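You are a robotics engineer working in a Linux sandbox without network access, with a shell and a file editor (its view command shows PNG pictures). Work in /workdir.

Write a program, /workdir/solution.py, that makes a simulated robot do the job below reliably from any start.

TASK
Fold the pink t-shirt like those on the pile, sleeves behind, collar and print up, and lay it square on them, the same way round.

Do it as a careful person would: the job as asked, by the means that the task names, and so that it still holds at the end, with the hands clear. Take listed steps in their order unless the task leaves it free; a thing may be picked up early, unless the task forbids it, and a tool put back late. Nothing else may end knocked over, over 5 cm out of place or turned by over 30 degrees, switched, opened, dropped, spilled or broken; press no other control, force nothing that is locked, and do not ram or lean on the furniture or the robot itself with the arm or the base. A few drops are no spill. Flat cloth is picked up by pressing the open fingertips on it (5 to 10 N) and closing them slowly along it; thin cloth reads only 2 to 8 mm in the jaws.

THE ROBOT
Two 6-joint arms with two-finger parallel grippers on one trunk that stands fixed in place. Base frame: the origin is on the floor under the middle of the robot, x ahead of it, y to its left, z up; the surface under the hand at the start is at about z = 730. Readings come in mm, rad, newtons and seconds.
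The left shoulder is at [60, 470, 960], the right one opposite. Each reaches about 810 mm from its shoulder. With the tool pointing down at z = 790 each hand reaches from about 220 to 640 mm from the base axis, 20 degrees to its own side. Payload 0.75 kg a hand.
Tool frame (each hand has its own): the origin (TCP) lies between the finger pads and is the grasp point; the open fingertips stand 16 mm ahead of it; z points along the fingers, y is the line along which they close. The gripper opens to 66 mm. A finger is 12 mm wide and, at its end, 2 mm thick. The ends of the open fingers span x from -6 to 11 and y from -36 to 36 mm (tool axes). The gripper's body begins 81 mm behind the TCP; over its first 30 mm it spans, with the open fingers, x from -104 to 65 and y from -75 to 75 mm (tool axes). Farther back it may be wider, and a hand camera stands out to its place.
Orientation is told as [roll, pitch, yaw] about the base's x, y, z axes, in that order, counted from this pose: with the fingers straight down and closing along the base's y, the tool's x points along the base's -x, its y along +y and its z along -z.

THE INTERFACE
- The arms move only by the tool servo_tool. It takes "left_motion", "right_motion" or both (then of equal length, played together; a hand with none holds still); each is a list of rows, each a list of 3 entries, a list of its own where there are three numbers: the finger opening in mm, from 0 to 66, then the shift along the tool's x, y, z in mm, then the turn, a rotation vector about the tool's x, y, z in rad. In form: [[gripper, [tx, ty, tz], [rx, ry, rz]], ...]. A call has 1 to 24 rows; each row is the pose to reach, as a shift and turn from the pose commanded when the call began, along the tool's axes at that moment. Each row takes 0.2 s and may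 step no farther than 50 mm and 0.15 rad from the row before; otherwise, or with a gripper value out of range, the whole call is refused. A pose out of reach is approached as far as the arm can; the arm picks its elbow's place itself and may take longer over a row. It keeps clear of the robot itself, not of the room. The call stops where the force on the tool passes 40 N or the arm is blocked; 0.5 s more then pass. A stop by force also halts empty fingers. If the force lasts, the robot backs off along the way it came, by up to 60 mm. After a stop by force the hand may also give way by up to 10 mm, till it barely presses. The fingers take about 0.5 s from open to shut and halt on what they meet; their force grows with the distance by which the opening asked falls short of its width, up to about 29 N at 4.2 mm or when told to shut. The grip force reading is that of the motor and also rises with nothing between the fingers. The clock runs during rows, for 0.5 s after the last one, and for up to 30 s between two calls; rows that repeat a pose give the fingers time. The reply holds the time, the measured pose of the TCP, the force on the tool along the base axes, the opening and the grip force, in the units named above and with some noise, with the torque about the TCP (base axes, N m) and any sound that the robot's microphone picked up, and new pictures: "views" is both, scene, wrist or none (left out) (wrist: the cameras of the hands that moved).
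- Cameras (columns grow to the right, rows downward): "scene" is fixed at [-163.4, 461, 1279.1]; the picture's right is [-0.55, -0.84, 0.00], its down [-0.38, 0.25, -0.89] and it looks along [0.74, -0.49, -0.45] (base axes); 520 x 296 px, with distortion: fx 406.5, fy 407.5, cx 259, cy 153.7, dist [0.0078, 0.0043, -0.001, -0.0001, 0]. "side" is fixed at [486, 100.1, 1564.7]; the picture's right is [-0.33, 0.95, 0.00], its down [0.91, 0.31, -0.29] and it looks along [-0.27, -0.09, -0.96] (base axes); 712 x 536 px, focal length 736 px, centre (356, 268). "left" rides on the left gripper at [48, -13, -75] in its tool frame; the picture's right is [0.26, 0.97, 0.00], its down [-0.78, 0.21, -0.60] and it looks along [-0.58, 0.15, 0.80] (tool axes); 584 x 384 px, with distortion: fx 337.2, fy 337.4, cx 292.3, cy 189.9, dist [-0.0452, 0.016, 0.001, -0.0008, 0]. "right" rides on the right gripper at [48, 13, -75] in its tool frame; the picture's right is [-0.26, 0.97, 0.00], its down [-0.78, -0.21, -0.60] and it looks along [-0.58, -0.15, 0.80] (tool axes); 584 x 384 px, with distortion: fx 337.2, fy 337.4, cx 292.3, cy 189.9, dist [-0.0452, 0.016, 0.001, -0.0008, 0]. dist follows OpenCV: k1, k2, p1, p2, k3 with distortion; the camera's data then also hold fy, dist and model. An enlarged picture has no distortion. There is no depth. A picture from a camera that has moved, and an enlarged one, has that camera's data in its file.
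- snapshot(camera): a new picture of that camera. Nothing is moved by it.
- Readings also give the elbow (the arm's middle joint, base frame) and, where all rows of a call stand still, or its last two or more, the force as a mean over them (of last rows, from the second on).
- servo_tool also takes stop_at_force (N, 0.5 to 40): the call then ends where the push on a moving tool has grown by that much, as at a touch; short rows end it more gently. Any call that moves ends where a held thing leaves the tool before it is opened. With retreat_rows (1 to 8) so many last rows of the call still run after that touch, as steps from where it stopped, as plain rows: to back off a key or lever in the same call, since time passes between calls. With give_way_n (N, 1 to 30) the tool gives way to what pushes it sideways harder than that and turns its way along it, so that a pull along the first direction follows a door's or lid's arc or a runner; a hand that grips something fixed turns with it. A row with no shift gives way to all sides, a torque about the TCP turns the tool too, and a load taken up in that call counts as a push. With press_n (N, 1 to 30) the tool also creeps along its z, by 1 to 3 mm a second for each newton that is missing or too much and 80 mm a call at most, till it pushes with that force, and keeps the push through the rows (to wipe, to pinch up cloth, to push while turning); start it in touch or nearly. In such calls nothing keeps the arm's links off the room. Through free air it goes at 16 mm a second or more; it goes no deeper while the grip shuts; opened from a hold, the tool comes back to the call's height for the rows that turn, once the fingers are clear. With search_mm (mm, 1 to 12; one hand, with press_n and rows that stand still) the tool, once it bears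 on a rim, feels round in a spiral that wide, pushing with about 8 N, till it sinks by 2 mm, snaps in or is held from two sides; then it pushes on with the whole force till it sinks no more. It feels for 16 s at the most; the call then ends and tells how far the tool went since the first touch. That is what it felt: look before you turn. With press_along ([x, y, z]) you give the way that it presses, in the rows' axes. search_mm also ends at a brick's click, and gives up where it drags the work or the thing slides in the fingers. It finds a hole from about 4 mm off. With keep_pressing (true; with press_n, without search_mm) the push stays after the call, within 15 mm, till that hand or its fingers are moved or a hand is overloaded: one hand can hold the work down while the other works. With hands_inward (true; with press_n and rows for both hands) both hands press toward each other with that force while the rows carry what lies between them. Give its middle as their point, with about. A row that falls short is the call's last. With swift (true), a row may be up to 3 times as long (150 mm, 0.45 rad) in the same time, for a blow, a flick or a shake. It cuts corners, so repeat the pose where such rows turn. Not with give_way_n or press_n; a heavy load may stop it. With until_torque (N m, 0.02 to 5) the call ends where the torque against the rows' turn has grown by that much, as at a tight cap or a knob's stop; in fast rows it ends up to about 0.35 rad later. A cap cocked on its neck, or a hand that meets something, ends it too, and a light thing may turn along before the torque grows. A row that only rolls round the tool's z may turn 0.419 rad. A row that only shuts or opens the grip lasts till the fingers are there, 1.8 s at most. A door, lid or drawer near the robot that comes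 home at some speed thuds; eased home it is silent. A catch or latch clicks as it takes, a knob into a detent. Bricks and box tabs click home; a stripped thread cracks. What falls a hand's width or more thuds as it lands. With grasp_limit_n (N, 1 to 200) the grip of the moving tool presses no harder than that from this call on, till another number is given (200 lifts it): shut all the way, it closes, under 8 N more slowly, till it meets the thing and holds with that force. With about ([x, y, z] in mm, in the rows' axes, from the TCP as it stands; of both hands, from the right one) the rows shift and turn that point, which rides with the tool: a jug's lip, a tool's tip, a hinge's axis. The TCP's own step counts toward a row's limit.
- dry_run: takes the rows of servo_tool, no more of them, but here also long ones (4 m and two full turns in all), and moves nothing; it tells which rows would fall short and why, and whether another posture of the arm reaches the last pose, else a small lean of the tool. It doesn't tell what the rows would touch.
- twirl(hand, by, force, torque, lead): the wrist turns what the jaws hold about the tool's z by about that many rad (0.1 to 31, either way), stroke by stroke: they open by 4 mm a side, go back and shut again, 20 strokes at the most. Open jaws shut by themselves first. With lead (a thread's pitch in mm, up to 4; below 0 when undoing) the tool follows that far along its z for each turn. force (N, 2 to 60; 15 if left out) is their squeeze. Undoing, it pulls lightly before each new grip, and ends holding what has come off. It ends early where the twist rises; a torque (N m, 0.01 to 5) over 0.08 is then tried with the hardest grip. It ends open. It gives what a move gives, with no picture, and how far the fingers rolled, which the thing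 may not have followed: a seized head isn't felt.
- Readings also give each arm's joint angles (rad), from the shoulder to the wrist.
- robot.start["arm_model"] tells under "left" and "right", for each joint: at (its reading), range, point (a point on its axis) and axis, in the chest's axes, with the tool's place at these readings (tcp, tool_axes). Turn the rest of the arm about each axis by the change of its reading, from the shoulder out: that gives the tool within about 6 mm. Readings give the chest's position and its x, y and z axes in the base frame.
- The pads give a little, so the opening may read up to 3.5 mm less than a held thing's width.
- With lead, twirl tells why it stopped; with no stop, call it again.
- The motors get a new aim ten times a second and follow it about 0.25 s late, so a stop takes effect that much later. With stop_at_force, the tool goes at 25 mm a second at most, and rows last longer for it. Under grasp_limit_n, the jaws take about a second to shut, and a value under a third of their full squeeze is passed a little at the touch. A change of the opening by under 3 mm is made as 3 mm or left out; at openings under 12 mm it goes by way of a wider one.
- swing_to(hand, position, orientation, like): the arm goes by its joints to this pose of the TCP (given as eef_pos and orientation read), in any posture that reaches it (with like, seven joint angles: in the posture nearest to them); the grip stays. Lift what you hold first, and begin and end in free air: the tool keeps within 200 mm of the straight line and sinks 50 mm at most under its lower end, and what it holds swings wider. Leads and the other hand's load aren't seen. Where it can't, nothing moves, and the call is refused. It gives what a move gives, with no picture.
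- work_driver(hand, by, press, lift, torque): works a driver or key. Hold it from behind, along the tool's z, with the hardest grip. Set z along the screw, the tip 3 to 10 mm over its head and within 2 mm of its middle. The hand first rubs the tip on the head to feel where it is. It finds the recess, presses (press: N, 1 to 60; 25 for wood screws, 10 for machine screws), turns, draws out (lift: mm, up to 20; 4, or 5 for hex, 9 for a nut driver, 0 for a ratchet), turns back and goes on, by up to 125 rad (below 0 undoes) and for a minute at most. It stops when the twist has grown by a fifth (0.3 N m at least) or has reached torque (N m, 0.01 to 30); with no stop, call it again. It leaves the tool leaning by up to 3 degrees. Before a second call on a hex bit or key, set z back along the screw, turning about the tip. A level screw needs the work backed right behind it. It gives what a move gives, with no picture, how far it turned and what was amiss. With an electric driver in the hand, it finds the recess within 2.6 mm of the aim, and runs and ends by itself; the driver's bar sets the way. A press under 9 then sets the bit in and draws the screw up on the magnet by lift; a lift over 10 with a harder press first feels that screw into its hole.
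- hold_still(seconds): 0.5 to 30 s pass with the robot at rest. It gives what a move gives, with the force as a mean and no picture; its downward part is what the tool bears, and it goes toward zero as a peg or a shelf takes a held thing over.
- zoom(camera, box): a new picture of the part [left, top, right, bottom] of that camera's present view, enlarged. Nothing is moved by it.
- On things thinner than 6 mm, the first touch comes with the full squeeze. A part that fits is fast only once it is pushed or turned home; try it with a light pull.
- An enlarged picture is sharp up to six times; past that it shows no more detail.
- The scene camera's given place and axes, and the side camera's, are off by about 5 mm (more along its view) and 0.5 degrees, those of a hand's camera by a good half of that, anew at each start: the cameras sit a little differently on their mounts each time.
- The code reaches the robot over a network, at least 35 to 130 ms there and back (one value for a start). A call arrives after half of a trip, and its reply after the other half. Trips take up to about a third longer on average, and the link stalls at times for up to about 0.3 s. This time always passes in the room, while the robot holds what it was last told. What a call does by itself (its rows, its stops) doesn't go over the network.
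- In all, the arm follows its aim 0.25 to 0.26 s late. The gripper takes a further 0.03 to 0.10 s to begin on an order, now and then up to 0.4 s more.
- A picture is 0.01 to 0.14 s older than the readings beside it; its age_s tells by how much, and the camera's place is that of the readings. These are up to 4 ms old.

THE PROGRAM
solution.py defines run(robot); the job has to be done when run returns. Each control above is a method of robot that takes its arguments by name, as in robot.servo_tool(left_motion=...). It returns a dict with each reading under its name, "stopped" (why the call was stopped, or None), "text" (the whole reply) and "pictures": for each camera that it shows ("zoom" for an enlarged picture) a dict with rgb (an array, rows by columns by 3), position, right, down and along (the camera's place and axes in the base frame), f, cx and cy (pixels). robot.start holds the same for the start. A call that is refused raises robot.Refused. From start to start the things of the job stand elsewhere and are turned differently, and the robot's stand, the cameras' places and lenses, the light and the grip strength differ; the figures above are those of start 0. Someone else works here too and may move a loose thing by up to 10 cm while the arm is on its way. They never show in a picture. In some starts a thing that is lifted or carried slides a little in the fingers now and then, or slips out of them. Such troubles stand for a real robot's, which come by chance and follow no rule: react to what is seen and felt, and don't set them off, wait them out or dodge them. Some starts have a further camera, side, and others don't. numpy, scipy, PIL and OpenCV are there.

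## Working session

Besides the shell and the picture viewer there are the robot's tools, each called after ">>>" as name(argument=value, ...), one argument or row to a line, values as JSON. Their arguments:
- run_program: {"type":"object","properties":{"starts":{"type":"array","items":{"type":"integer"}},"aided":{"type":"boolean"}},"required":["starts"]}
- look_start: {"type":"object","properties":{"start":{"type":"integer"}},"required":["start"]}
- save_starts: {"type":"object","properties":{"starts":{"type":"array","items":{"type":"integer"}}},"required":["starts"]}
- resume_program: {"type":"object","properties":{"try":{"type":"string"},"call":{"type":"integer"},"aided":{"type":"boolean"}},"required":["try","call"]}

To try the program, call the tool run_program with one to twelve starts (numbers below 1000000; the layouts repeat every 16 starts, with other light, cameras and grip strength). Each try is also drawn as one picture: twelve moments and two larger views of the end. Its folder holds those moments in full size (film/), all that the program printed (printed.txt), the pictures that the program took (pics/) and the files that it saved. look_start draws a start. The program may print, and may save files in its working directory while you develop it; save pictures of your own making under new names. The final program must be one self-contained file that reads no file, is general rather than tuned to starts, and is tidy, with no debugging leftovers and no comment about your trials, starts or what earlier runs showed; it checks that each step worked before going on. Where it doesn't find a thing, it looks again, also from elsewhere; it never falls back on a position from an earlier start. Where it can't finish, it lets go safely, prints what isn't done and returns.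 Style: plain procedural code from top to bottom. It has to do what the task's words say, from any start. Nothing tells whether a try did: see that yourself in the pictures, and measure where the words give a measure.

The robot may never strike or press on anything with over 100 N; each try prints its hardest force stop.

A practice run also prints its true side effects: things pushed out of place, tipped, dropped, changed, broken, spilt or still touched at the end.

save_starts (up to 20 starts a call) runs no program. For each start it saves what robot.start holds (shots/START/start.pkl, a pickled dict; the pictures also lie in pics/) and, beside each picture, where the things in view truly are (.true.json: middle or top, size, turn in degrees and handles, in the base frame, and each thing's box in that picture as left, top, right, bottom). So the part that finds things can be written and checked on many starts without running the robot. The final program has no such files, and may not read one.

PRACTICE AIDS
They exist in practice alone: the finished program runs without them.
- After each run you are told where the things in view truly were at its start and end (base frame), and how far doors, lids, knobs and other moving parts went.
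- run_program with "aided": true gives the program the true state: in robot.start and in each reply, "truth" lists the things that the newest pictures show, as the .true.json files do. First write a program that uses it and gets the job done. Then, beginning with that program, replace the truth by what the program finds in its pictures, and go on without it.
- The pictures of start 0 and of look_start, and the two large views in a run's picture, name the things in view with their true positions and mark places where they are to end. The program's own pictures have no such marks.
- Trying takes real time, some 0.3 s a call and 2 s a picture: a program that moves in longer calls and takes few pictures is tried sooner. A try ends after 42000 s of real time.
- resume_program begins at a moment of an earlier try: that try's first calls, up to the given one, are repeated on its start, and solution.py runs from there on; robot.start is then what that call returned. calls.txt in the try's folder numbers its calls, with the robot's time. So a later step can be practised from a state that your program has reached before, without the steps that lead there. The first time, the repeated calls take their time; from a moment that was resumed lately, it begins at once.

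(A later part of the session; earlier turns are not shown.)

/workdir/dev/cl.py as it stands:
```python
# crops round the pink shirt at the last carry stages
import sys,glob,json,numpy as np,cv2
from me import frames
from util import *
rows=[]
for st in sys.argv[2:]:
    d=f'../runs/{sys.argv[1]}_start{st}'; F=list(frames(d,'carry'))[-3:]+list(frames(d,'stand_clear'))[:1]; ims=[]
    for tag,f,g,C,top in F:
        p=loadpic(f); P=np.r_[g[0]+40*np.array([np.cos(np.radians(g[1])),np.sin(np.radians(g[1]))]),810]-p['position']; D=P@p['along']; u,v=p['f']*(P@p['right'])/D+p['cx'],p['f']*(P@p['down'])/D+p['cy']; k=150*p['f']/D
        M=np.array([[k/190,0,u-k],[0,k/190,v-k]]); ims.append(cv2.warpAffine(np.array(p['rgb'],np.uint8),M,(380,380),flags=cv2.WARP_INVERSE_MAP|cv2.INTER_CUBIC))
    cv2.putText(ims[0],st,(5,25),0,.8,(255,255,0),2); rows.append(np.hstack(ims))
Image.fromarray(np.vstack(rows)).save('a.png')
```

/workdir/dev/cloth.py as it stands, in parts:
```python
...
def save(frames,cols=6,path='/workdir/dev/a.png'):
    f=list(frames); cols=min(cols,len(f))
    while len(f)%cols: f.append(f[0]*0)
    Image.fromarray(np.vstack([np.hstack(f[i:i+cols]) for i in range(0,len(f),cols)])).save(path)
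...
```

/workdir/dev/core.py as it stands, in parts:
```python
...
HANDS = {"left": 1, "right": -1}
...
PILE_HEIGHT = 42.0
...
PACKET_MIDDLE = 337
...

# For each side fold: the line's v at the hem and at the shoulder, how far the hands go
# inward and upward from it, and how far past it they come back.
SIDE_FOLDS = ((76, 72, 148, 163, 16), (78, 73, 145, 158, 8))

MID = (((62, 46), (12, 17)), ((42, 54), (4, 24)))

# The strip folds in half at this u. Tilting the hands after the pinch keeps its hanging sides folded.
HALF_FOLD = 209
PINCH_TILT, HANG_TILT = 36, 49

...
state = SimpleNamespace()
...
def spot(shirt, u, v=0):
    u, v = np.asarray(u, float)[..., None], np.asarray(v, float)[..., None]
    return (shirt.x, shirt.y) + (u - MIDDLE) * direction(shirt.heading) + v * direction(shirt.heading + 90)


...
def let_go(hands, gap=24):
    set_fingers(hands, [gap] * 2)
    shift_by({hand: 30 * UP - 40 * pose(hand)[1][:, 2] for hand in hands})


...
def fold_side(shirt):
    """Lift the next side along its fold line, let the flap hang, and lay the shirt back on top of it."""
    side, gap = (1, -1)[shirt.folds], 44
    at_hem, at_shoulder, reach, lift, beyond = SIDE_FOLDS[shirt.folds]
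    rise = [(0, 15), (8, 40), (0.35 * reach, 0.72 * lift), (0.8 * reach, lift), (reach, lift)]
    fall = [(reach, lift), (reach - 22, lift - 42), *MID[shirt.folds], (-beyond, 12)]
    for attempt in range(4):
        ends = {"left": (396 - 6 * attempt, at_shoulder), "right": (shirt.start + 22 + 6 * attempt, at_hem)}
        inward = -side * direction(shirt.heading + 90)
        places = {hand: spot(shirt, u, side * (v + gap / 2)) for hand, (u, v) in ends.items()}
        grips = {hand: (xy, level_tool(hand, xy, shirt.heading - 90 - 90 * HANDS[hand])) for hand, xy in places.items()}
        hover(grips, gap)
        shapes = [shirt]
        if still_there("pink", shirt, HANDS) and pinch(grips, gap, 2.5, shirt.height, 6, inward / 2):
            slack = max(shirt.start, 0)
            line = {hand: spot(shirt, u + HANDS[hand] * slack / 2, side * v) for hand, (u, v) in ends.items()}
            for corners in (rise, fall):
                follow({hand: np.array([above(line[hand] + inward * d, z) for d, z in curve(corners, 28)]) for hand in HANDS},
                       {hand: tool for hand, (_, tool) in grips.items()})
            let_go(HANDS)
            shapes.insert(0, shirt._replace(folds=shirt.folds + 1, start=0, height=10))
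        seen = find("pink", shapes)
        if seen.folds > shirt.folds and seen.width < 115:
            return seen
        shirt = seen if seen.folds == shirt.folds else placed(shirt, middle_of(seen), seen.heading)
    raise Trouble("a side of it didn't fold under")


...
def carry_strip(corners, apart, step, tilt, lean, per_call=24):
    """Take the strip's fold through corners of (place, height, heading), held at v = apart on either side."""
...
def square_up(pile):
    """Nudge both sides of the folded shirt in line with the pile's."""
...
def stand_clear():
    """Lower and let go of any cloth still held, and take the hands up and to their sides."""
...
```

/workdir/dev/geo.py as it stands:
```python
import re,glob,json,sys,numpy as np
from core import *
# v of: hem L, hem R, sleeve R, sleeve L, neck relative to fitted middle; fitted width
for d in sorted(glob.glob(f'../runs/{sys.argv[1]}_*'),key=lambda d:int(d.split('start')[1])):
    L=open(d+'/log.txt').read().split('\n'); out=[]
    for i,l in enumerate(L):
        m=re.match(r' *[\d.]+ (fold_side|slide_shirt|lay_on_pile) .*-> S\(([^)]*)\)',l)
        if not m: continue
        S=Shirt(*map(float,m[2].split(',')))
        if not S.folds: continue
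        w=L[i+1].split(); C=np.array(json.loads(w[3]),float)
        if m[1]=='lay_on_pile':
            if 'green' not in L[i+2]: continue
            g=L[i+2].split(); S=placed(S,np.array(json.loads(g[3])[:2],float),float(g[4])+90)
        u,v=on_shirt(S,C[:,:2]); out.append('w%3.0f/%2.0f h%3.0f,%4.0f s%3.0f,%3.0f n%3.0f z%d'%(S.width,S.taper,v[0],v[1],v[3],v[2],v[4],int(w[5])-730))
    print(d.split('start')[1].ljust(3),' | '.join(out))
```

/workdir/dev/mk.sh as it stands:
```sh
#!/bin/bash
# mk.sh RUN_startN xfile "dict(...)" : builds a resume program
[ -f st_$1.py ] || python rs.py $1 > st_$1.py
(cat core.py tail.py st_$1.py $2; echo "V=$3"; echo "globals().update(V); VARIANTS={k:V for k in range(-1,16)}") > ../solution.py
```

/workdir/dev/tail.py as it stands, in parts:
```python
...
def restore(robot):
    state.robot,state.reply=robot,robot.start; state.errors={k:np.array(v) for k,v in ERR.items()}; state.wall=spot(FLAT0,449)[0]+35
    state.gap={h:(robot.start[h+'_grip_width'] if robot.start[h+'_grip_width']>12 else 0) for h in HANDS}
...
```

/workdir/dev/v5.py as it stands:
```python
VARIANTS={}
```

View /workdir/runs/038_start50/film.png

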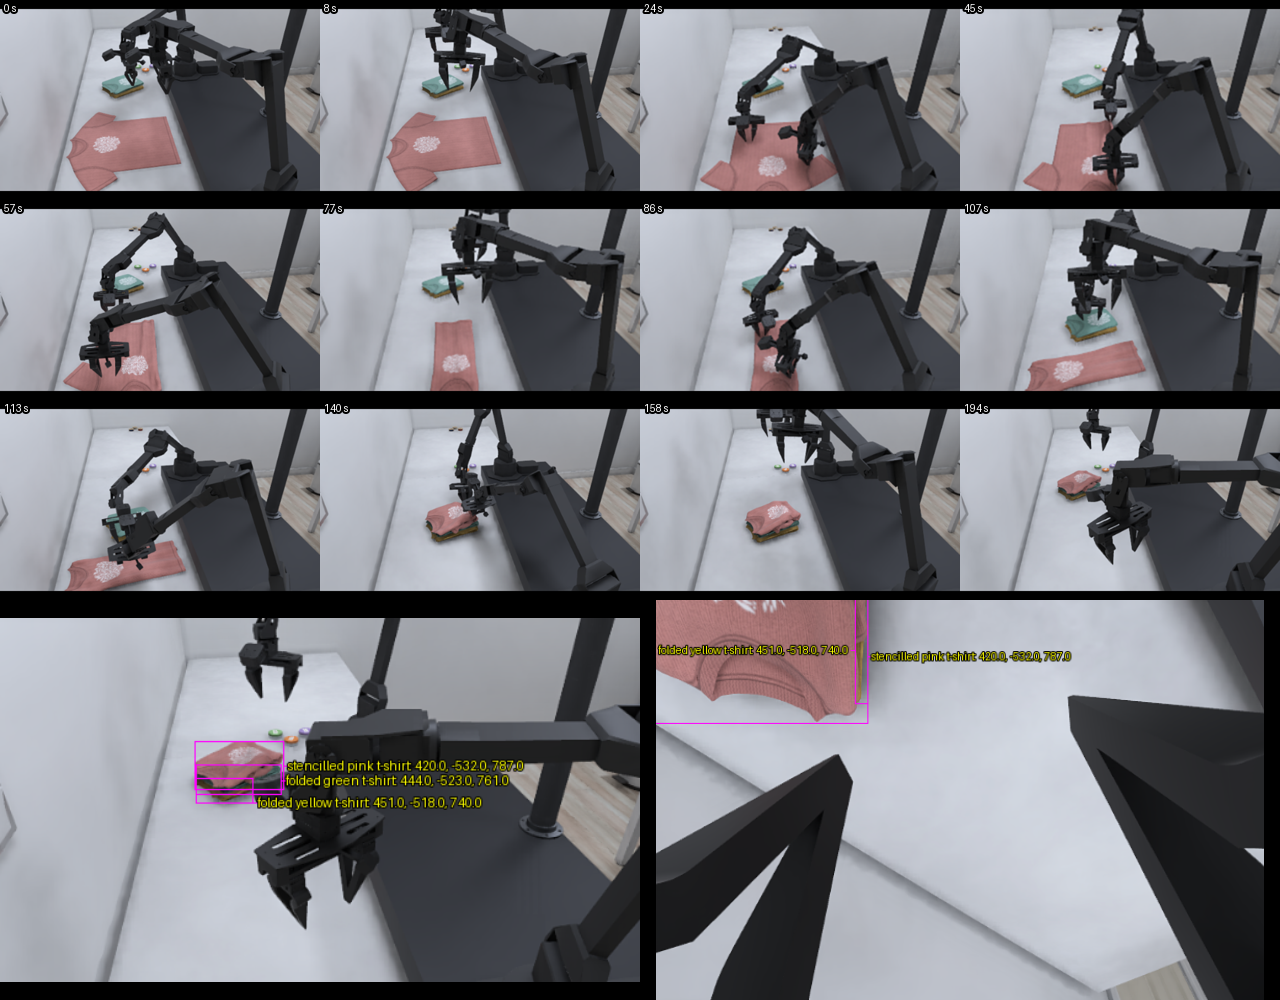

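```bash
cd /workdir/dev; for s in 61 48; do t=$(grep 'carry_strip' ../runs/038_start$s/log.txt | sed -n 2p | awk '{print $1}'); echo $s $t; grep " $t s" ../runs/038_start$s/calls.txt; grep -A1 'pinch .*,50,4.40' ../runs/038_start$s/log.txt | cut -c1-90;  grep -B1 'pinch .*,50,4.40' ../runs/038_start$s/log.txt | head -1| cut -c1-90; done
cat > xl.py <<'E'
def resumed(robot):
    restore(robot); pile=state.pile=PILE
    top,landed,low,down=((spot(pile,PACKET_MIDDLE+a),PILE_HEIGHT+h,pile.heading) for a,h in PATH)
    if PATH[0][0]!=135: carry_strip([(spot(pile,PACKET_MIDDLE+135),PILE_HEIGHT+280,pile.heading),top],APART,20,TILTS[0],12)
    carry_strip([top,landed],APART,15,TILTS[0],12,per_call=2)
    carry_strip([landed,low],APART,24,TILTS[1],12,per_call=4)
    carry_strip([low,down],APART,18,PINCH_TILT,12,per_call=3)
    let_go(HANDS); square_up(pile); stand_clear()
E
```

```text
61 146.2
130 146.2 s servo_tool
140.6 pinch ({l[411,158],r[423,71]},50,4.40,10,7) -> True
142.3     . 5  l[427,162,856]w5.5/24F[-1,-1,-4] r[438,74,854]w6.0/25F[3,4,-4]
140.6     . 3  l[413,160,761]w5.5/24F[4,-3,-4] r[420,72,745]w6.0/26F[8,9,-4]
48 119.8
114 119.8 s servo_tool
113.8 pinch ({l[405,153],r[419,72]},50,4.40,10,7) -> True
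115.4     . 5  l[422,159,853]w6.7/23F[0,0,-4] r[436,73,854]w5.9/23F[2,3,-3]
113.8     . 3  l[403,154,766]w6.7/23F[3,-2,-5] r[417,69,743]w5.9/23F[7,10,-4]
```

```bash
cd /workdir/dev; ./mk.sh 038_start61 xl.py "dict(APART=45.1,TILTS=(49,49),PATH=((165,280),(95,200),(-25,70),(-95,18)))"
```

```text
(no output)
```

>>> resume_program(
  try="038_start61",
  call=130,
  aided=true,
)

```text
start 61: the program ran to its end; ended at 176 s after 29 calls; force stops 0; side effects: shirt pile was pushed out of place; picture: runs/039_start61/film.png
truly, at the start (base frame, mm): stencilled pink t-shirt middle [499.0, -105.0, 732.0], its own corners (two of the hem, then the upper outer ends) [[305.0, 104.0, 732.0], [239.0, -223.0, 732.0], [562.0, -375.0, 733.0], [661.0, 120.0, 733.0]], the middle of its top edge [698.0, -145.0, 732.0], 100% lying open; folded green t-shirt middle [475.0, -528.0, 761.0], turned -60.0 degrees; folded yellow t-shirt middle [481.0, -523.0, 740.0], turned -63.0 degrees
truly, at the end (base frame, mm): stencilled pink t-shirt middle [383.0, -151.0, 787.0], its own corners (two of the hem, then the upper outer ends) [[434.0, -72.0, 786.0], [457.0, -149.0, 779.0], [434.0, -112.0, 786.0], [448.0, -143.0, 782.0]], the middle of its top edge [495.0, -116.0, 773.0], 28% lying open; folded green t-shirt middle [394.0, -147.0, 761.0], turned -70.0 degrees; folded yellow t-shirt middle [403.0, -137.0, 740.0], turned -73.0 degrees
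L 5 {'APART': 45.1, 'TILTS': (49, 49), 'PATH': ((165, 280), (95, 200), (-25, 70), (-95, 18))}
t 175.8
```

```bash
cd /workdir/dev; ./mk.sh 038_start61 xl.py "dict(APART=45.1,TILTS=(49,49),PATH=((135,280),(65,200),(-55,70),(-95,18)))"
```

```text
(no output)
```

>>> resume_program(
  try="038_start61",
  call=130,
  aided=true,
)

```text
start 61: the program ran to its end; ended at 174 s after 27 calls; force stops 0; side effects: shirt pile was pushed out of place; picture: runs/040_start61/film.png
truly, at the start (base frame, mm): stencilled pink t-shirt middle [499.0, -105.0, 732.0], its own corners (two of the hem, then the upper outer ends) [[305.0, 104.0, 732.0], [239.0, -223.0, 732.0], [562.0, -375.0, 733.0], [661.0, 120.0, 733.0]], the middle of its top edge [698.0, -145.0, 732.0], 100% lying open; folded green t-shirt middle [475.0, -528.0, 761.0], turned -60.0 degrees; folded yellow t-shirt middle [481.0, -523.0, 740.0], turned -63.0 degrees
truly, at the end (base frame, mm): stencilled pink t-shirt middle [375.0, -151.0, 788.0], its own corners (two of the hem, then the upper outer ends) [[436.0, -81.0, 774.0], [451.0, -152.0, 776.0], [418.0, -116.0, 786.0], [420.0, -155.0, 777.0]], the middle of its top edge [492.0, -121.0, 781.0], 27% lying open; folded green t-shirt middle [397.0, -144.0, 761.0], turned -71.0 degrees; folded yellow t-shirt middle [406.0, -134.0, 740.0], turned -74.0 degrees
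L 5 {'APART': 45.1, 'TILTS': (49, 49), 'PATH': ((135, 280), (65, 200), (-55, 70), (-95, 18))}
t 174.0
```

```bash
cd /workdir/dev; ./mk.sh 038_start48 xl.py "dict(APART=44,TILTS=(49,49),PATH=((165,280),(95,200),(-25,70),(-95,18)))"
```

```text
(no output)
```

>>> resume_program(
  try="038_start48",
  call=114,
  aided=true,
)

```text
start 48: the program ran to its end; ended at 147 s after 29 calls; force stops 0; side effects: shirt pile was pushed out of place; picture: runs/041_start48/film.png
truly, at the start (base frame, mm): stencilled pink t-shirt middle [451.0, 90.0, 732.0], its own corners (two of the hem, then the upper outer ends) [[248.0, 291.0, 732.0], [196.0, -38.0, 732.0], [525.0, -177.0, 733.0], [604.0, 321.0, 733.0]], the middle of its top edge [651.0, 58.0, 732.0], 100% lying open; folded green t-shirt middle [438.0, -336.0, 761.0], turned -99.0 degrees; folded yellow t-shirt middle [447.0, -339.0, 740.0], turned -101.0 degrees
truly, at the end (base frame, mm): stencilled pink t-shirt middle [376.0, -168.0, 786.0], its own corners (two of the hem, then the upper outer ends) [[437.0, -115.0, 782.0], [472.0, -174.0, 784.0], [407.0, -135.0, 792.0], [423.0, -148.0, 780.0]], the middle of its top edge [497.0, -153.0, 769.0], 28% lying open; folded green t-shirt middle [378.0, -162.0, 761.0], turned -71.0 degrees; folded yellow t-shirt middle [387.0, -152.0, 740.0], turned -74.0 degrees
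L 13 {'APART': 44, 'TILTS': (49, 49), 'PATH': ((165, 280), (95, 200), (-25, 70), (-95, 18))}
t 146.9
```

```bash
cd /workdir/dev; rm -f a.png; python me.py 039,040,041 | cut -c1-110
```

```text
039_61  size 191x236 w 177/185/189 edges L -2 R +4 N +2 F +6 out  4, 2 fill 0.91 neck 106, -5 h41 APART:45.1,T
040_61  size 186x231 w 174/177/186 edges L -6 R +2 N +8 F -6 out  5, 3 fill 0.90 neck  97, -9 h48 APART:45.1,T
041_48  size 191x245 w 169/177/190 edges L -8 R+10 N +4 F+12 out  6, 6 fill 0.87 neck 115,-30 h39 APART:44,TIL
```

View /workdir/dev/a.png

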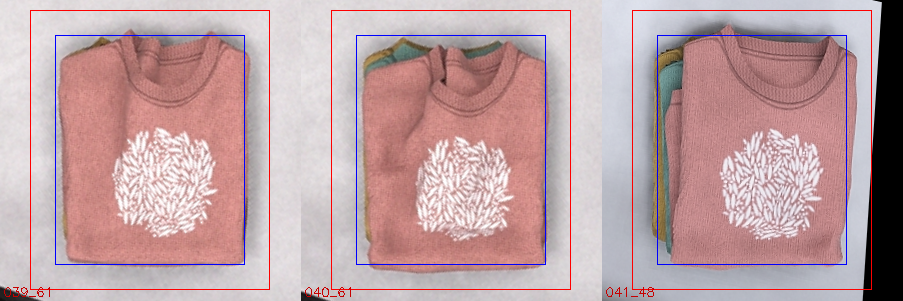

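```bash
cd /workdir/dev; grep -h ' lean' ../runs/039*/log.txt ../runs/041*/log.txt | cut -c1-70; python - <<'E'
s=open('core.py').read()
s=s.replace("((135, 280), (65, 200), (-55, 70), (-95, 18))","((165, 280), (95, 200), (-25, 70), (-99, 18))")
s=s.replace("MID = (((62, 46), (12, 17)), ((42, 54), (4, 24)))\n\n","")
s=s.replace("""# For each side fold: the line's v at the hem and at the shoulder, how far the hands go
# inward and upward from it, and how far past it they come back.
SIDE_FOLDS = ((76, 72, 148, 163, 16), (78, 73, 145, 158, 8))
""","""# For each side fold: the line's v at the hem and at the shoulder, and the hands' way from
# their highest point back to it, as (inward, upward). The second stays tauter, to spare the first.
SIDE_FOLDS = ((76, 69, [(148, 163), (126, 121), (62, 46), (12, 17), (-16, 12)]),
              (78, 78, [(145, 158), (123, 116), (42, 54), (4, 24), (-8, 12)]))
""")
s=s.replace("""    at_hem, at_shoulder, reach, lift, beyond = SIDE_FOLDS[shirt.folds]
""","""    at_hem, at_shoulder, fall = SIDE_FOLDS[shirt.folds]
    reach, lift = fall[0]
""")
s=s.replace("""    fall = [(reach, lift), (reach - 22, lift - 42), *MID[shirt.folds], (-beyond, 12)]
""","")
open('core.py','w').write(s)
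E
diff core.py core_029.py; cat core.py tail.py v5.py > ../solution.py; python -c "import core"
```

```text
147.5   lean ['[-48,-25,0,-75]', '[54,3,0,118]']
152.7   lean ['[-44,-25,0,-76]', '[50,8,0,115]']
156.8   lean ['[-34,-23,0,-78]', '[50,7,0,115]']
159.4   lean ['[-30,-13,0,-72]', '[38,2,0,113]']
121.2   lean ['[-49,-23,0,-77]', '[50,2,0,115]']
125.9   lean ['[-44,-23,0,-78]', '[50,6,0,113]']
129.5   lean ['[-39,-19,0,-78]', '[50,5,0,113]']
131.9   lean ['[-31,-12,0,-74]', '[38,0,0,111]']
47,50c47,49
< # For each side fold: the line's v at the hem and at the shoulder, and the hands' way from
< # their highest point back to it, as (inward, upward). The second stays tauter, to spare the first.
< SIDE_FOLDS = ((76, 69, [(148, 163), (126, 121), (62, 46), (12, 17), (-16, 12)]),
<               (78, 78, [(145, 158), (123, 116), (42, 54), (4, 24), (-8, 12)]))
---
> # For each side fold: the line's v at the hem and at the shoulder, how far the hands go
> # inward and upward from it, and how far past it they come back.
> SIDE_FOLDS = ((76, 72, 148, 163, 16), (79, 74, 145, 158, 8))
673,674c672
<     at_hem, at_shoulder, fall = SIDE_FOLDS[shirt.folds]
<     reach, lift = fall[0]
---
>     at_hem, at_shoulder, reach, lift, beyond = SIDE_FOLDS[shirt.folds]
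675a674
>     fall = [(reach, lift), (reach - 22, lift - 42), (0.42 * reach, 46), (12, 17), (-beyond, 12)]
768c767
<                               for along, height in ((165, 280), (95, 200), (-25, 70), (-99, 18)))
---
>                               for along, height in ((135, 280), (65, 200), (-55, 70), (-95, 18)))
```

>>> run_program(
  starts=[59,60,62,63,64,65,66,67,68,69,72,77],
  aided=true,
)

```text
start 59: the program ran to its end; ended at 208 s after 173 calls; force stops 0; side effects: none; picture: runs/042_start59/film.png
truly, at the start (base frame, mm): stencilled pink t-shirt middle [464.0, -64.0, 732.0], its own corners (two of the hem, then the upper outer ends) [[233.0, 103.0, 732.0], [232.0, -230.0, 732.0], [579.0, -316.0, 733.0], [579.0, 188.0, 733.0]], the middle of its top edge [667.0, -64.0, 732.0], 100% lying open; folded green t-shirt middle [453.0, -517.0, 761.0], turned -89.0 degrees; folded yellow t-shirt middle [463.0, -514.0, 740.0], turned -92.0 degrees
truly, at the end (base frame, mm): stencilled pink t-shirt middle [457.0, -513.0, 787.0], its own corners (two of the hem, then the upper outer ends) [[528.0, -475.0, 780.0], [547.0, -552.0, 775.0], [526.0, -487.0, 790.0], [516.0, -550.0, 791.0]], the middle of its top edge [567.0, -517.0, 773.0], 27% lying open; folded green t-shirt middle [464.0, -508.0, 761.0], turned -86.0 degrees; folded yellow t-shirt middle [476.0, -505.0, 740.0], turned -91.0 degrees
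L 11 {}
t 207.8

start 60: the program ran to its end; ended at 204 s after 178 calls; force stops 0; side effects: none; picture: runs/042_start60/film.png
truly, at the start (base frame, mm): stencilled pink t-shirt middle [481.0, 138.0, 732.0], its own corners (two of the hem, then the upper outer ends) [[269.0, 330.0, 732.0], [232.0, -1.0, 732.0], [567.0, -125.0, 733.0], [623.0, 377.0, 733.0]], the middle of its top edge [683.0, 116.0, 732.0], 100% lying open; folded green t-shirt middle [540.0, -391.0, 761.0], turned -115.0 degrees
truly, at the end (base frame, mm): stencilled pink t-shirt middle [546.0, -376.0, 785.0], its own corners (two of the hem, then the upper outer ends) [[627.0, -349.0, 775.0], [611.0, -448.0, 776.0], [612.0, -358.0, 784.0], [597.0, -401.0, 779.0]], the middle of its top edge [668.0, -408.0, 766.0], 30% lying open; folded green t-shirt middle [550.0, -381.0, 761.0], turned -100.0 degrees; folded yellow t-shirt middle [552.0, -385.0, 740.0], turned -99.0 degrees; shut orange tin middle [358.0, -658.0, 740.0], turned -110.0 degrees
L 12 {}
t 203.9

start 62: the program ran to its end; ended at 180 s after 166 calls; force stops 0; side effects: none; picture: runs/042_start62/film.png
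truly, at the start (base frame, mm): stencilled pink t-shirt middle [449.0, -34.0, 732.0], its own corners (two of the hem, then the upper outer ends) [[225.0, 142.0, 732.0], [211.0, -191.0, 732.0], [553.0, -291.0, 733.0], [574.0, 213.0, 733.0]], the middle of its top edge [652.0, -43.0, 732.0], 100% lying open; folded green t-shirt middle [383.0, -454.0, 761.0], turned -99.0 degrees; folded yellow t-shirt middle [393.0, -457.0, 740.0], turned -101.0 degrees
truly, at the end (base frame, mm): stencilled pink t-shirt middle [381.0, -452.0, 786.0], its own corners (two of the hem, then the upper outer ends) [[460.0, -364.0, 772.0], [445.0, -526.0, 773.0], [457.0, -451.0, 775.0], [411.0, -474.0, 777.0]], the middle of its top edge [500.0, -468.0, 773.0], 30% lying open; folded green t-shirt middle [395.0, -452.0, 761.0], turned -99.0 degrees; folded yellow t-shirt middle [406.0, -456.0, 740.0], turned -102.0 degrees
L 14 {}
t 180.3

start 63: the program ran to its end; ended at 182 s after 163 calls; force stops 0; side effects: none; picture: runs/042_start63/film.png
truly, at the start (base frame, mm): stencilled pink t-shirt middle [453.0, 50.0, 732.0], its own corners (two of the hem, then the upper outer ends) [[213.0, 203.0, 732.0], [231.0, -130.0, 732.0], [582.0, -196.0, 733.0], [553.0, 308.0, 733.0]], the middle of its top edge [656.0, 61.0, 732.0], 100% lying open; folded green t-shirt middle [434.0, -475.0, 761.0], turned -78.0 degrees; folded yellow t-shirt middle [444.0, -463.0, 740.0], turned -81.0 degrees
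truly, at the end (base frame, mm): stencilled pink t-shirt middle [441.0, -469.0, 786.0], its own corners (two of the hem, then the upper outer ends) [[505.0, -383.0, 775.0], [531.0, -488.0, 798.0], [489.0, -428.0, 785.0], [501.0, -478.0, 777.0]], the middle of its top edge [558.0, -465.0, 775.0], 29% lying open; folded green t-shirt middle [454.0, -464.0, 761.0], turned -77.0 degrees; folded yellow t-shirt middle [465.0, -451.0, 740.0], turned -80.0 degrees; shut orange tin middle [308.0, -708.0, 740.0], turned -110.0 degrees
L 15 {}
t 182.2

start 64: the program ran to its end; ended at 177 s after 155 calls; force stops 0; side effects: none; picture: runs/042_start64/film.png
truly, at the start (base frame, mm): stencilled pink t-shirt middle [451.0, 90.0, 732.0], its own corners (two of the hem, then the upper outer ends) [[248.0, 291.0, 732.0], [196.0, -38.0, 732.0], [525.0, -177.0, 733.0], [604.0, 321.0, 733.0]], the middle of its top edge [651.0, 58.0, 732.0], 100% lying open; folded green t-shirt middle [438.0, -336.0, 761.0], turned -99.0 degrees
truly, at the end (base frame, mm): stencilled pink t-shirt middle [424.0, -328.0, 785.0], its own corners (two of the hem, then the upper outer ends) [[488.0, -298.0, 780.0], [514.0, -360.0, 778.0], [488.0, -311.0, 792.0], [476.0, -317.0, 779.0]], the middle of its top edge [541.0, -344.0, 773.0], 30% lying open; folded green t-shirt middle [440.0, -330.0, 761.0], turned -91.0 degrees; folded yellow t-shirt middle [450.0, -330.0, 740.0], turned -95.0 degrees; shut orange tin middle [308.0, -608.0, 740.0], turned -110.0 degrees; shut green tin middle [357.0, -675.0, 740.0], turned -85.0 degrees; shut purple tin middle [250.0, -670.0, 740.0], turned -78.0 degrees
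L 0 {}
t 176.5

start 65: the program ran to its end; ended at 186 s after 159 calls; force stops 0; side effects: none; picture: runs/042_start65/film.png
truly, at the start (base frame, mm): stencilled pink t-shirt middle [463.0, 142.0, 732.0], its own corners (two of the hem, then the upper outer ends) [[226.0, 301.0, 732.0], [237.0, -32.0, 732.0], [586.0, -106.0, 733.0], [569.0, 398.0, 733.0]], the middle of its top edge [666.0, 149.0, 732.0], 100% lying open; folded green t-shirt middle [475.0, -314.0, 761.0], turned -61.0 degrees; folded yellow t-shirt middle [481.0, -309.0, 740.0], turned -64.0 degrees
truly, at the end (base frame, mm): stencilled pink t-shirt middle [461.0, -314.0, 787.0], its own corners (two of the hem, then the upper outer ends) [[518.0, -244.0, 773.0], [531.0, -308.0, 789.0], [482.0, -246.0, 794.0], [521.0, -324.0, 785.0]], the middle of its top edge [566.0, -259.0, 773.0], 28% lying open; folded green t-shirt middle [476.0, -309.0, 761.0], turned -59.0 degrees; folded yellow t-shirt middle [483.0, -305.0, 740.0], turned -62.0 degrees; shut orange tin middle [358.0, -608.0, 740.0], turned -110.0 degrees; shut purple tin middle [300.0, -670.0, 740.0], turned -78.0 degrees; shut green tin middle [407.0, -675.0, 740.0], turned -85.0 degrees
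L 1 {}
t 186.1

start 66: the program ran to its end; ended at 185 s after 164 calls; force stops 0; side effects: none; picture: runs/042_start66/film.png
truly, at the start (base frame, mm): stencilled pink t-shirt middle [446.0, -35.0, 732.0], its own corners (two of the hem, then the upper outer ends) [[213.0, 130.0, 732.0], [216.0, -203.0, 732.0], [563.0, -286.0, 733.0], [559.0, 218.0, 733.0]], the middle of its top edge [649.0, -33.0, 732.0], 100% lying open; folded green t-shirt middle [422.0, -545.0, 761.0], turned -60.0 degrees; folded yellow t-shirt middle [428.0, -540.0, 740.0], turned -62.0 degrees
truly, at the end (base frame, mm): stencilled pink t-shirt middle [414.0, -539.0, 786.0], its own corners (two of the hem, then the upper outer ends) [[471.0, -460.0, 781.0], [512.0, -530.0, 781.0], [438.0, -476.0, 791.0], [471.0, -534.0, 784.0]], the middle of its top edge [515.0, -484.0, 773.0], 28% lying open; folded green t-shirt middle [423.0, -536.0, 761.0], turned -58.0 degrees; folded yellow t-shirt middle [430.0, -531.0, 740.0], turned -61.0 degrees
L 2 {}
t 185.4

start 67: the program ran to its end; ended at 181 s after 160 calls; force stops 0; side effects: none; picture: runs/042_start67/film.png
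truly, at the start (base frame, mm): stencilled pink t-shirt middle [424.0, 12.0, 732.0], its own corners (two of the hem, then the upper outer ends) [[192.0, 177.0, 732.0], [193.0, -156.0, 732.0], [540.0, -240.0, 733.0], [537.0, 265.0, 733.0]], the middle of its top edge [627.0, 13.0, 732.0], 100% lying open; folded green t-shirt middle [439.0, -446.0, 761.0], turned -109.0 degrees; folded yellow t-shirt middle [449.0, -443.0, 740.0], turned -112.0 degrees
truly, at the end (base frame, mm): stencilled pink t-shirt middle [437.0, -441.0, 787.0], its own corners (two of the hem, then the upper outer ends) [[530.0, -440.0, 774.0], [489.0, -499.0, 777.0], [504.0, -421.0, 792.0], [473.0, -479.0, 786.0]], the middle of its top edge [548.0, -472.0, 773.0], 29% lying open; folded green t-shirt middle [452.0, -444.0, 761.0], turned -106.0 degrees; folded yellow t-shirt middle [464.0, -443.0, 740.0], turned -110.0 degrees
L 3 {}
t 180.4

start 68: the program ran to its end; ended at 185 s after 158 calls; force stops 0; side effects: none; picture: runs/042_start68/film.png
truly, at the start (base frame, mm): stencilled pink t-shirt middle [428.0, 103.0, 732.0], its own corners (two of the hem, then the upper outer ends) [[196.0, 269.0, 732.0], [197.0, -64.0, 732.0], [544.0, -149.0, 733.0], [542.0, 356.0, 733.0]], the middle of its top edge [631.0, 104.0, 732.0], 100% lying open; folded green t-shirt middle [378.0, -385.0, 761.0], turned -91.0 degrees; folded yellow t-shirt middle [388.0, -383.0, 740.0], turned -93.0 degrees
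truly, at the end (base frame, mm): stencilled pink t-shirt middle [377.0, -387.0, 785.0], its own corners (two of the hem, then the upper outer ends) [[444.0, -333.0, 781.0], [432.0, -430.0, 787.0], [442.0, -365.0, 793.0], [446.0, -362.0, 778.0]], the middle of its top edge [492.0, -406.0, 773.0], 30% lying open; folded green t-shirt middle [392.0, -387.0, 761.0], turned -92.0 degrees; folded yellow t-shirt middle [403.0, -387.0, 740.0], turned -96.0 degrees; shut orange tin middle [308.0, -658.0, 740.0], turned -110.0 degrees
L 4 {}
t 184.6

start 69: the program ran to its end; ended at 208 s after 177 calls; force stops 0; side effects: none; picture: runs/042_start69/film.png
truly, at the start (base frame, mm): stencilled pink t-shirt middle [497.0, -88.0, 732.0], its own corners (two of the hem, then the upper outer ends) [[298.0, 116.0, 732.0], [240.0, -212.0, 732.0], [567.0, -356.0, 733.0], [653.0, 141.0, 733.0]], the middle of its top edge [697.0, -123.0, 732.0], 100% lying open; folded green t-shirt middle [503.0, -547.0, 761.0], turned -69.0 degrees; folded yellow t-shirt middle [511.0, -538.0, 740.0], turned -72.0 degrees
truly, at the end (base frame, mm): stencilled pink t-shirt middle [496.0, -540.0, 785.0], its own corners (two of the hem, then the upper outer ends) [[555.0, -469.0, 782.0], [584.0, -533.0, 778.0], [539.0, -490.0, 790.0], [536.0, -540.0, 783.0]], the middle of its top edge [612.0, -519.0, 773.0], 29% lying open; folded green t-shirt middle [505.0, -533.0, 761.0], turned -69.0 degrees; folded yellow t-shirt middle [512.0, -528.0, 740.0], turned -71.0 degrees
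L 5 {}
t 208.3

start 72: the program ran to its end; ended at 209 s after 181 calls; force stops 0; side effects: none; picture: runs/042_start72/film.png
truly, at the start (base frame, mm): stencilled pink t-shirt middle [417.0, -122.0, 732.0], its own corners (two of the hem, then the upper outer ends) [[180.0, 37.0, 732.0], [191.0, -295.0, 732.0], [540.0, -370.0, 733.0], [522.0, 134.0, 732.0]], the middle of its top edge [620.0, -115.0, 732.0], 100% lying open
truly, at the end (base frame, mm): stencilled pink t-shirt middle [427.0, -578.0, 785.0], its own corners (two of the hem, then the upper outer ends) [[508.0, -539.0, 778.0], [500.0, -602.0, 779.0], [475.0, -538.0, 785.0], [471.0, -576.0, 777.0]], the middle of its top edge [546.0, -573.0, 773.0], 28% lying open; folded yellow t-shirt middle [455.0, -575.0, 740.0], turned -88.0 degrees
L 8 {}
t 208.5

start 77: the program ran to its end; ended at 200 s after 177 calls; force stops 0; side effects: none; picture: runs/042_start77/film.png
truly, at the start (base frame, mm): stencilled pink t-shirt middle [499.0, -105.0, 732.0], its own corners (two of the hem, then the upper outer ends) [[305.0, 104.0, 732.0], [239.0, -223.0, 732.0], [562.0, -375.0, 733.0], [661.0, 120.0, 733.0]], the middle of its top edge [698.0, -145.0, 732.0], 100% lying open; folded green t-shirt middle [475.0, -528.0, 761.0], turned -60.0 degrees; folded yellow t-shirt middle [481.0, -523.0, 740.0], turned -63.0 degrees
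truly, at the end (base frame, mm): stencilled pink t-shirt middle [477.0, -535.0, 786.0], its own corners (two of the hem, then the upper outer ends) [[531.0, -450.0, 779.0], [564.0, -537.0, 784.0], [498.0, -473.0, 795.0], [527.0, -514.0, 787.0]], the middle of its top edge [585.0, -495.0, 773.0], 28% lying open; folded green t-shirt middle [484.0, -528.0, 761.0], turned -61.0 degrees; folded yellow t-shirt middle [492.0, -523.0, 740.0], turned -64.0 degrees
L 13 {}
t 199.8
```

```bash
cd /workdir/dev; rm -f a.png; python geo.py 042 | cut -d'|' -f1,3,4; python me.py 042
```

```text
59  w 78/-6 h 35,-168 s-60,-266 n-18 z21 | w 83/-4 h 24, -17 s-68, 16 n -6 z23 | w 82/23 h 29, -49 s-45, 17 n-15 z77
60  w 78/-1 h 34,-170 s-57,-257 n -7 z22 | w 86/-5 h 32, -41 s-58, 25 n  1 z26 | w 88/16 h 44, -57 s-13, 31 n -8 z81
62  w 88/-5 h 66,-169 s-53,-257 n -6 z25 | w 92/-4 h 56, -34 s-51, 40 n -6 z23 | w 91/16 h 98, -65 s-19, 11 n  1 z85
63  w 86/-6 h 36,-179 s-54,-262 n -9 z19 | w 88/-4 h 38, -31 s-50, 40 n -4 z25 | w 90/17 h 67, -40 s-24, 28 n-24 z80
64  w 84/-2 h 40,-171 s-15,-258 n-12 z21 | w 92/-3 h 45, -37 s-15, 41 n -8 z24 | w 90/18 h 34, -28 s 14, 20 n-11 z79
65  w 82/-7 h 34,-175 s-51,-257 n -7 z21 | w 87/-6 h 27, -36 s-59, 32 n -4 z24 | w 88/ 7 h 33, -27 s-36, 50 n -5 z83
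66  w 79/-3 h 39,-170 s-56,-256 n -5 z20 | w 85/-9 h 53, -29 s-59, 49 n -1 z22 | w 86/13 h 37, -43 s-24, 41 n -5 z84
67  w 83/-4 h 39,-172 s-53,-262 n -9 z20 | w 90/-2 h 29, -31 s-48, 44 n -2 z20 | w 89/14 h 27, -42 s-27, 37 n  0 z78
68  w 82/ 4 h 34,-172 s 60,-257 n -7 z22 | w 92/-2 h 38, -31 s 60, 44 n -4 z24 | w 90/18 h 55, -40 s 27, 24 n-16 z76
69  w 86/ 2 h 40,-176 s-26,-261 n-12 z24 | w 94/-3 h 43, -31 s-28, 35 n-14 z24 | w 92/17 h 41, -28 s-18, 27 n-27 z76
72  w 82/-6 h 40,-169 s-24,-258 n-14 z21 | w 89/-5 h 42, -30 s-14, 40 n -3 z22 | w 91/ 2 h 39, -22 s  6, 44 n  3 z77
77  w 81/-4 h 30,-176 s-28,-264 n-20 z20 | w 83/-3 h 21, -25 s-34, 35 n-12 z23 | w 83/18 h 45, -47 s -9, 41 n-21 z77
042_59  size 195x233 w 168/179/194 edges L -4 R+10 N +2 F +2 out  5,10 fill 0.86 neck 102,-15 h35 CUT 
042_60  size 205x254 w 178/187/205 edges L +6 R+10 N -6 F+32 out 11, 7 fill 0.87 neck 121, -8 h39 
042_62  size 230x238 w 194/204/229 edges L+20 R+20 N +2 F +8 out 16,11 fill 0.83 neck 106,  1 h43 
042_63  size 213x234 w 179/192/211 edges L+12 R+12 N +2 F +2 out 19, 3 fill 0.83 neck 101,-24 h38 
042_64  size 204x239 w 191/194/198 edges L+10 R +6 N +8 F +2 out  6, 6 fill 0.88 neck 102,-11 h37 
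042_65  size 194x236 w 158/181/193 edges L +4 R +0 N +4 F +4 out  9, 4 fill 0.86 neck 103, -5 h41 CUT 
042_66  size 191x230 w 170/183/190 edges L -0 R +2 N -2 F +2 out  4, 6 fill 0.89 neck 106, -5 h42 
042_67  size 206x232 w 177/186/206 edges L +4 R+12 N -0 F +4 out 14, 6 fill 0.87 neck 101,  0 h36 
042_68  size 208x238 w 185/195/205 edges L+14 R +6 N+16 F -8 out 13, 4 fill 0.87 neck 100,-16 h34 
042_69  size 203x233 w 180/191/200 edges L +6 R +8 N -0 F +4 out  6, 6 fill 0.88 neck 105,-27 h34 
042_72  size 190x237 w 177/185/190 edges L+14 R-12 N +8 F +0 out  4, 1 fill 0.92 neck 104,  3 h35 
042_77  size 204x233 w 170/187/204 edges L -4 R+20 N -2 F +6 out  8, 9 fill 0.85 neck 104,-21 h35 
```

View /workdir/dev/a.png

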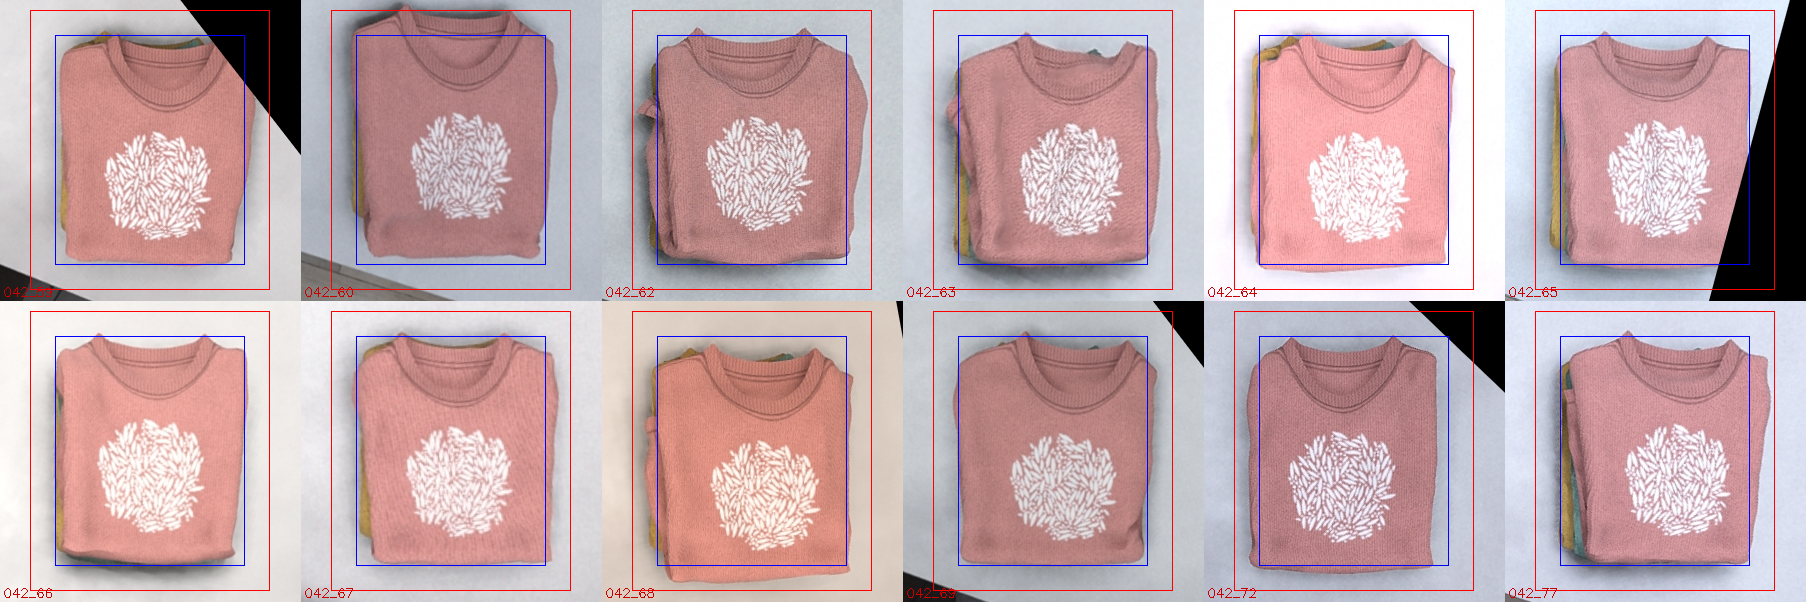

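```bash
cd /workdir/dev; for s in 60 62; do grep 'TRUE \(carry\|green\|lay\|draw\)\|draw_pile (' ../runs/042_start$s/log.txt | awk '/draw_pile \(/{p=1} p' | head -15 | cut -c1-120 | grep -v '^$' | sed -n '1p;3p;6,15p'; done; rm -f a.png; python cl.py 042 60 62 63; python -c "
from PIL import Image; a=Image.open('a.png'); a.resize((a.width*4//5,a.height*4//5)).save('a.png')"
```

```text
103.7 draw_pile () -> S(283,-180,16,2,89,0,225,34)
103.7   TRUE green [387,-154,761] -74.0
122.4   TRUE carry [[532,-79,882],[538,-149,877],[552,-88,912],[523,-139,912],[563,-109,851]] [548,-107,972] 1081
122.4   TRUE green [387,-154,761] -74.0
127.4   TRUE carry [[461,-93,788],[475,-171,782],[484,-102,819],[460,-154,814],[502,-126,757]] [481,-125,878] 990
127.4   TRUE green [387,-154,761] -74.0
131.1   TRUE carry [[455,-88,776],[474,-186,777],[464,-101,778],[445,-153,776],[519,-120,733]] [413,-141,796] 861
131.1   TRUE green [387,-154,761] -74.0
134.5   TRUE carry [[438,-96,777],[464,-194,776],[427,-113,785],[433,-157,778],[499,-133,771]] [375,-156,785] 810
134.5   TRUE green [383,-155,761] -73.0
134.5   TRUE green [383,-155,761] -73.0
153.5   TRUE lay_on_pile [[435,-92,775],[467,-188,776],[426,-109,784],[433,-153,778],[499,-126,768]] [376,-154,785] 811
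109.2 draw_pile () -> S(286,-185,18,2,89,0,225,34)
109.2   TRUE green [392,-152,761] -72.0
129.6   TRUE carry [[521,-33,872],[559,-150,873],[554,-85,913],[556,-127,928],[576,-108,862]] [551,-104,976] 1085
129.6   TRUE green [392,-152,761] -72.0
134.9   TRUE carry [[448,-45,790],[485,-180,779],[478,-103,819],[477,-141,837],[501,-116,772]] [482,-122,886] 994
134.9   TRUE green [392,-152,761] -72.0
138.5   TRUE carry [[437,-44,773],[485,-184,773],[458,-123,773],[423,-161,776],[518,-124,736]] [417,-148,799] 866
138.5   TRUE green [392,-152,761] -72.0
142.0   TRUE carry [[417,-44,779],[468,-197,778],[444,-126,776],[415,-165,776],[491,-121,773]] [377,-159,786] 811
142.0   TRUE green [392,-152,761] -72.0
142.0   TRUE green [392,-152,761] -72.0
155.9   TRUE lay_on_pile [[408,-42,773],[470,-194,773],[445,-122,775],[415,-164,777],[491,-117,773]] [379,-158,786] 815
```

View /workdir/dev/a.png

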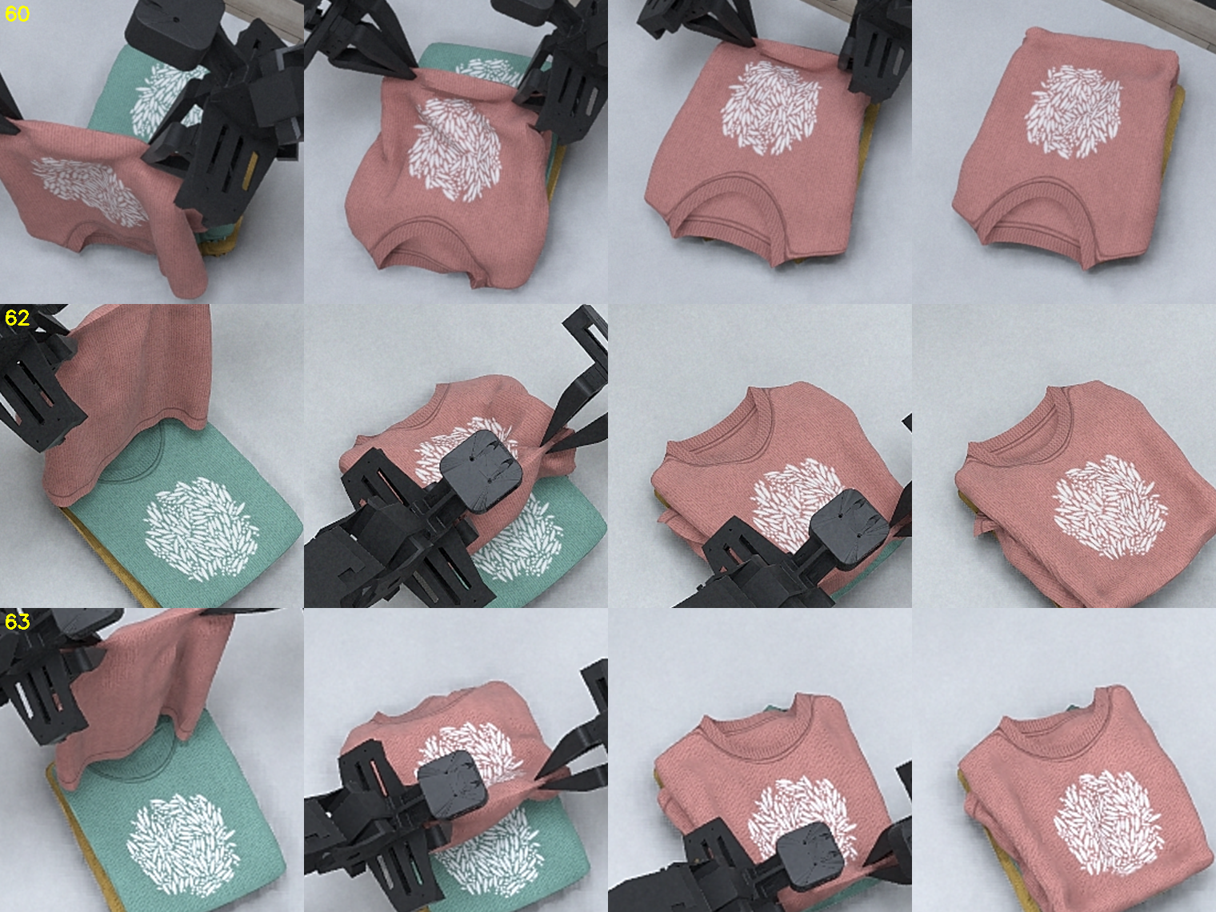

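```bash
cd /workdir/dev; cp core.py core_042.py; python - <<'E'
s=open('core.py').read()
s=s.replace("((165, 280), (95, 200), (-25, 70), (-99, 18))","((150, 280), (80, 200), (-40, 70), (-98, 18))")
s=s.replace("((76, 69, [","((74, 70, [").replace("(78, 78, [","(78, 74, [").replace("PINCH_TILT, HANG_TILT = 36, 49","PINCH_TILT, HANG_TILT = 36, 50")
open('core.py','w').write(s)
E
diff core.py core_042.py | grep '^<'; cat core.py tail.py v5.py > ../solution.py
```

```text
< SIDE_FOLDS = ((74, 70, [(148, 163), (126, 121), (62, 46), (12, 17), (-16, 12)]),
<               (78, 74, [(145, 158), (123, 116), (42, 54), (4, 24), (-8, 12)]))
< PINCH_TILT, HANG_TILT = 36, 50
<                               for along, height in ((150, 280), (80, 200), (-40, 70), (-98, 18)))
```

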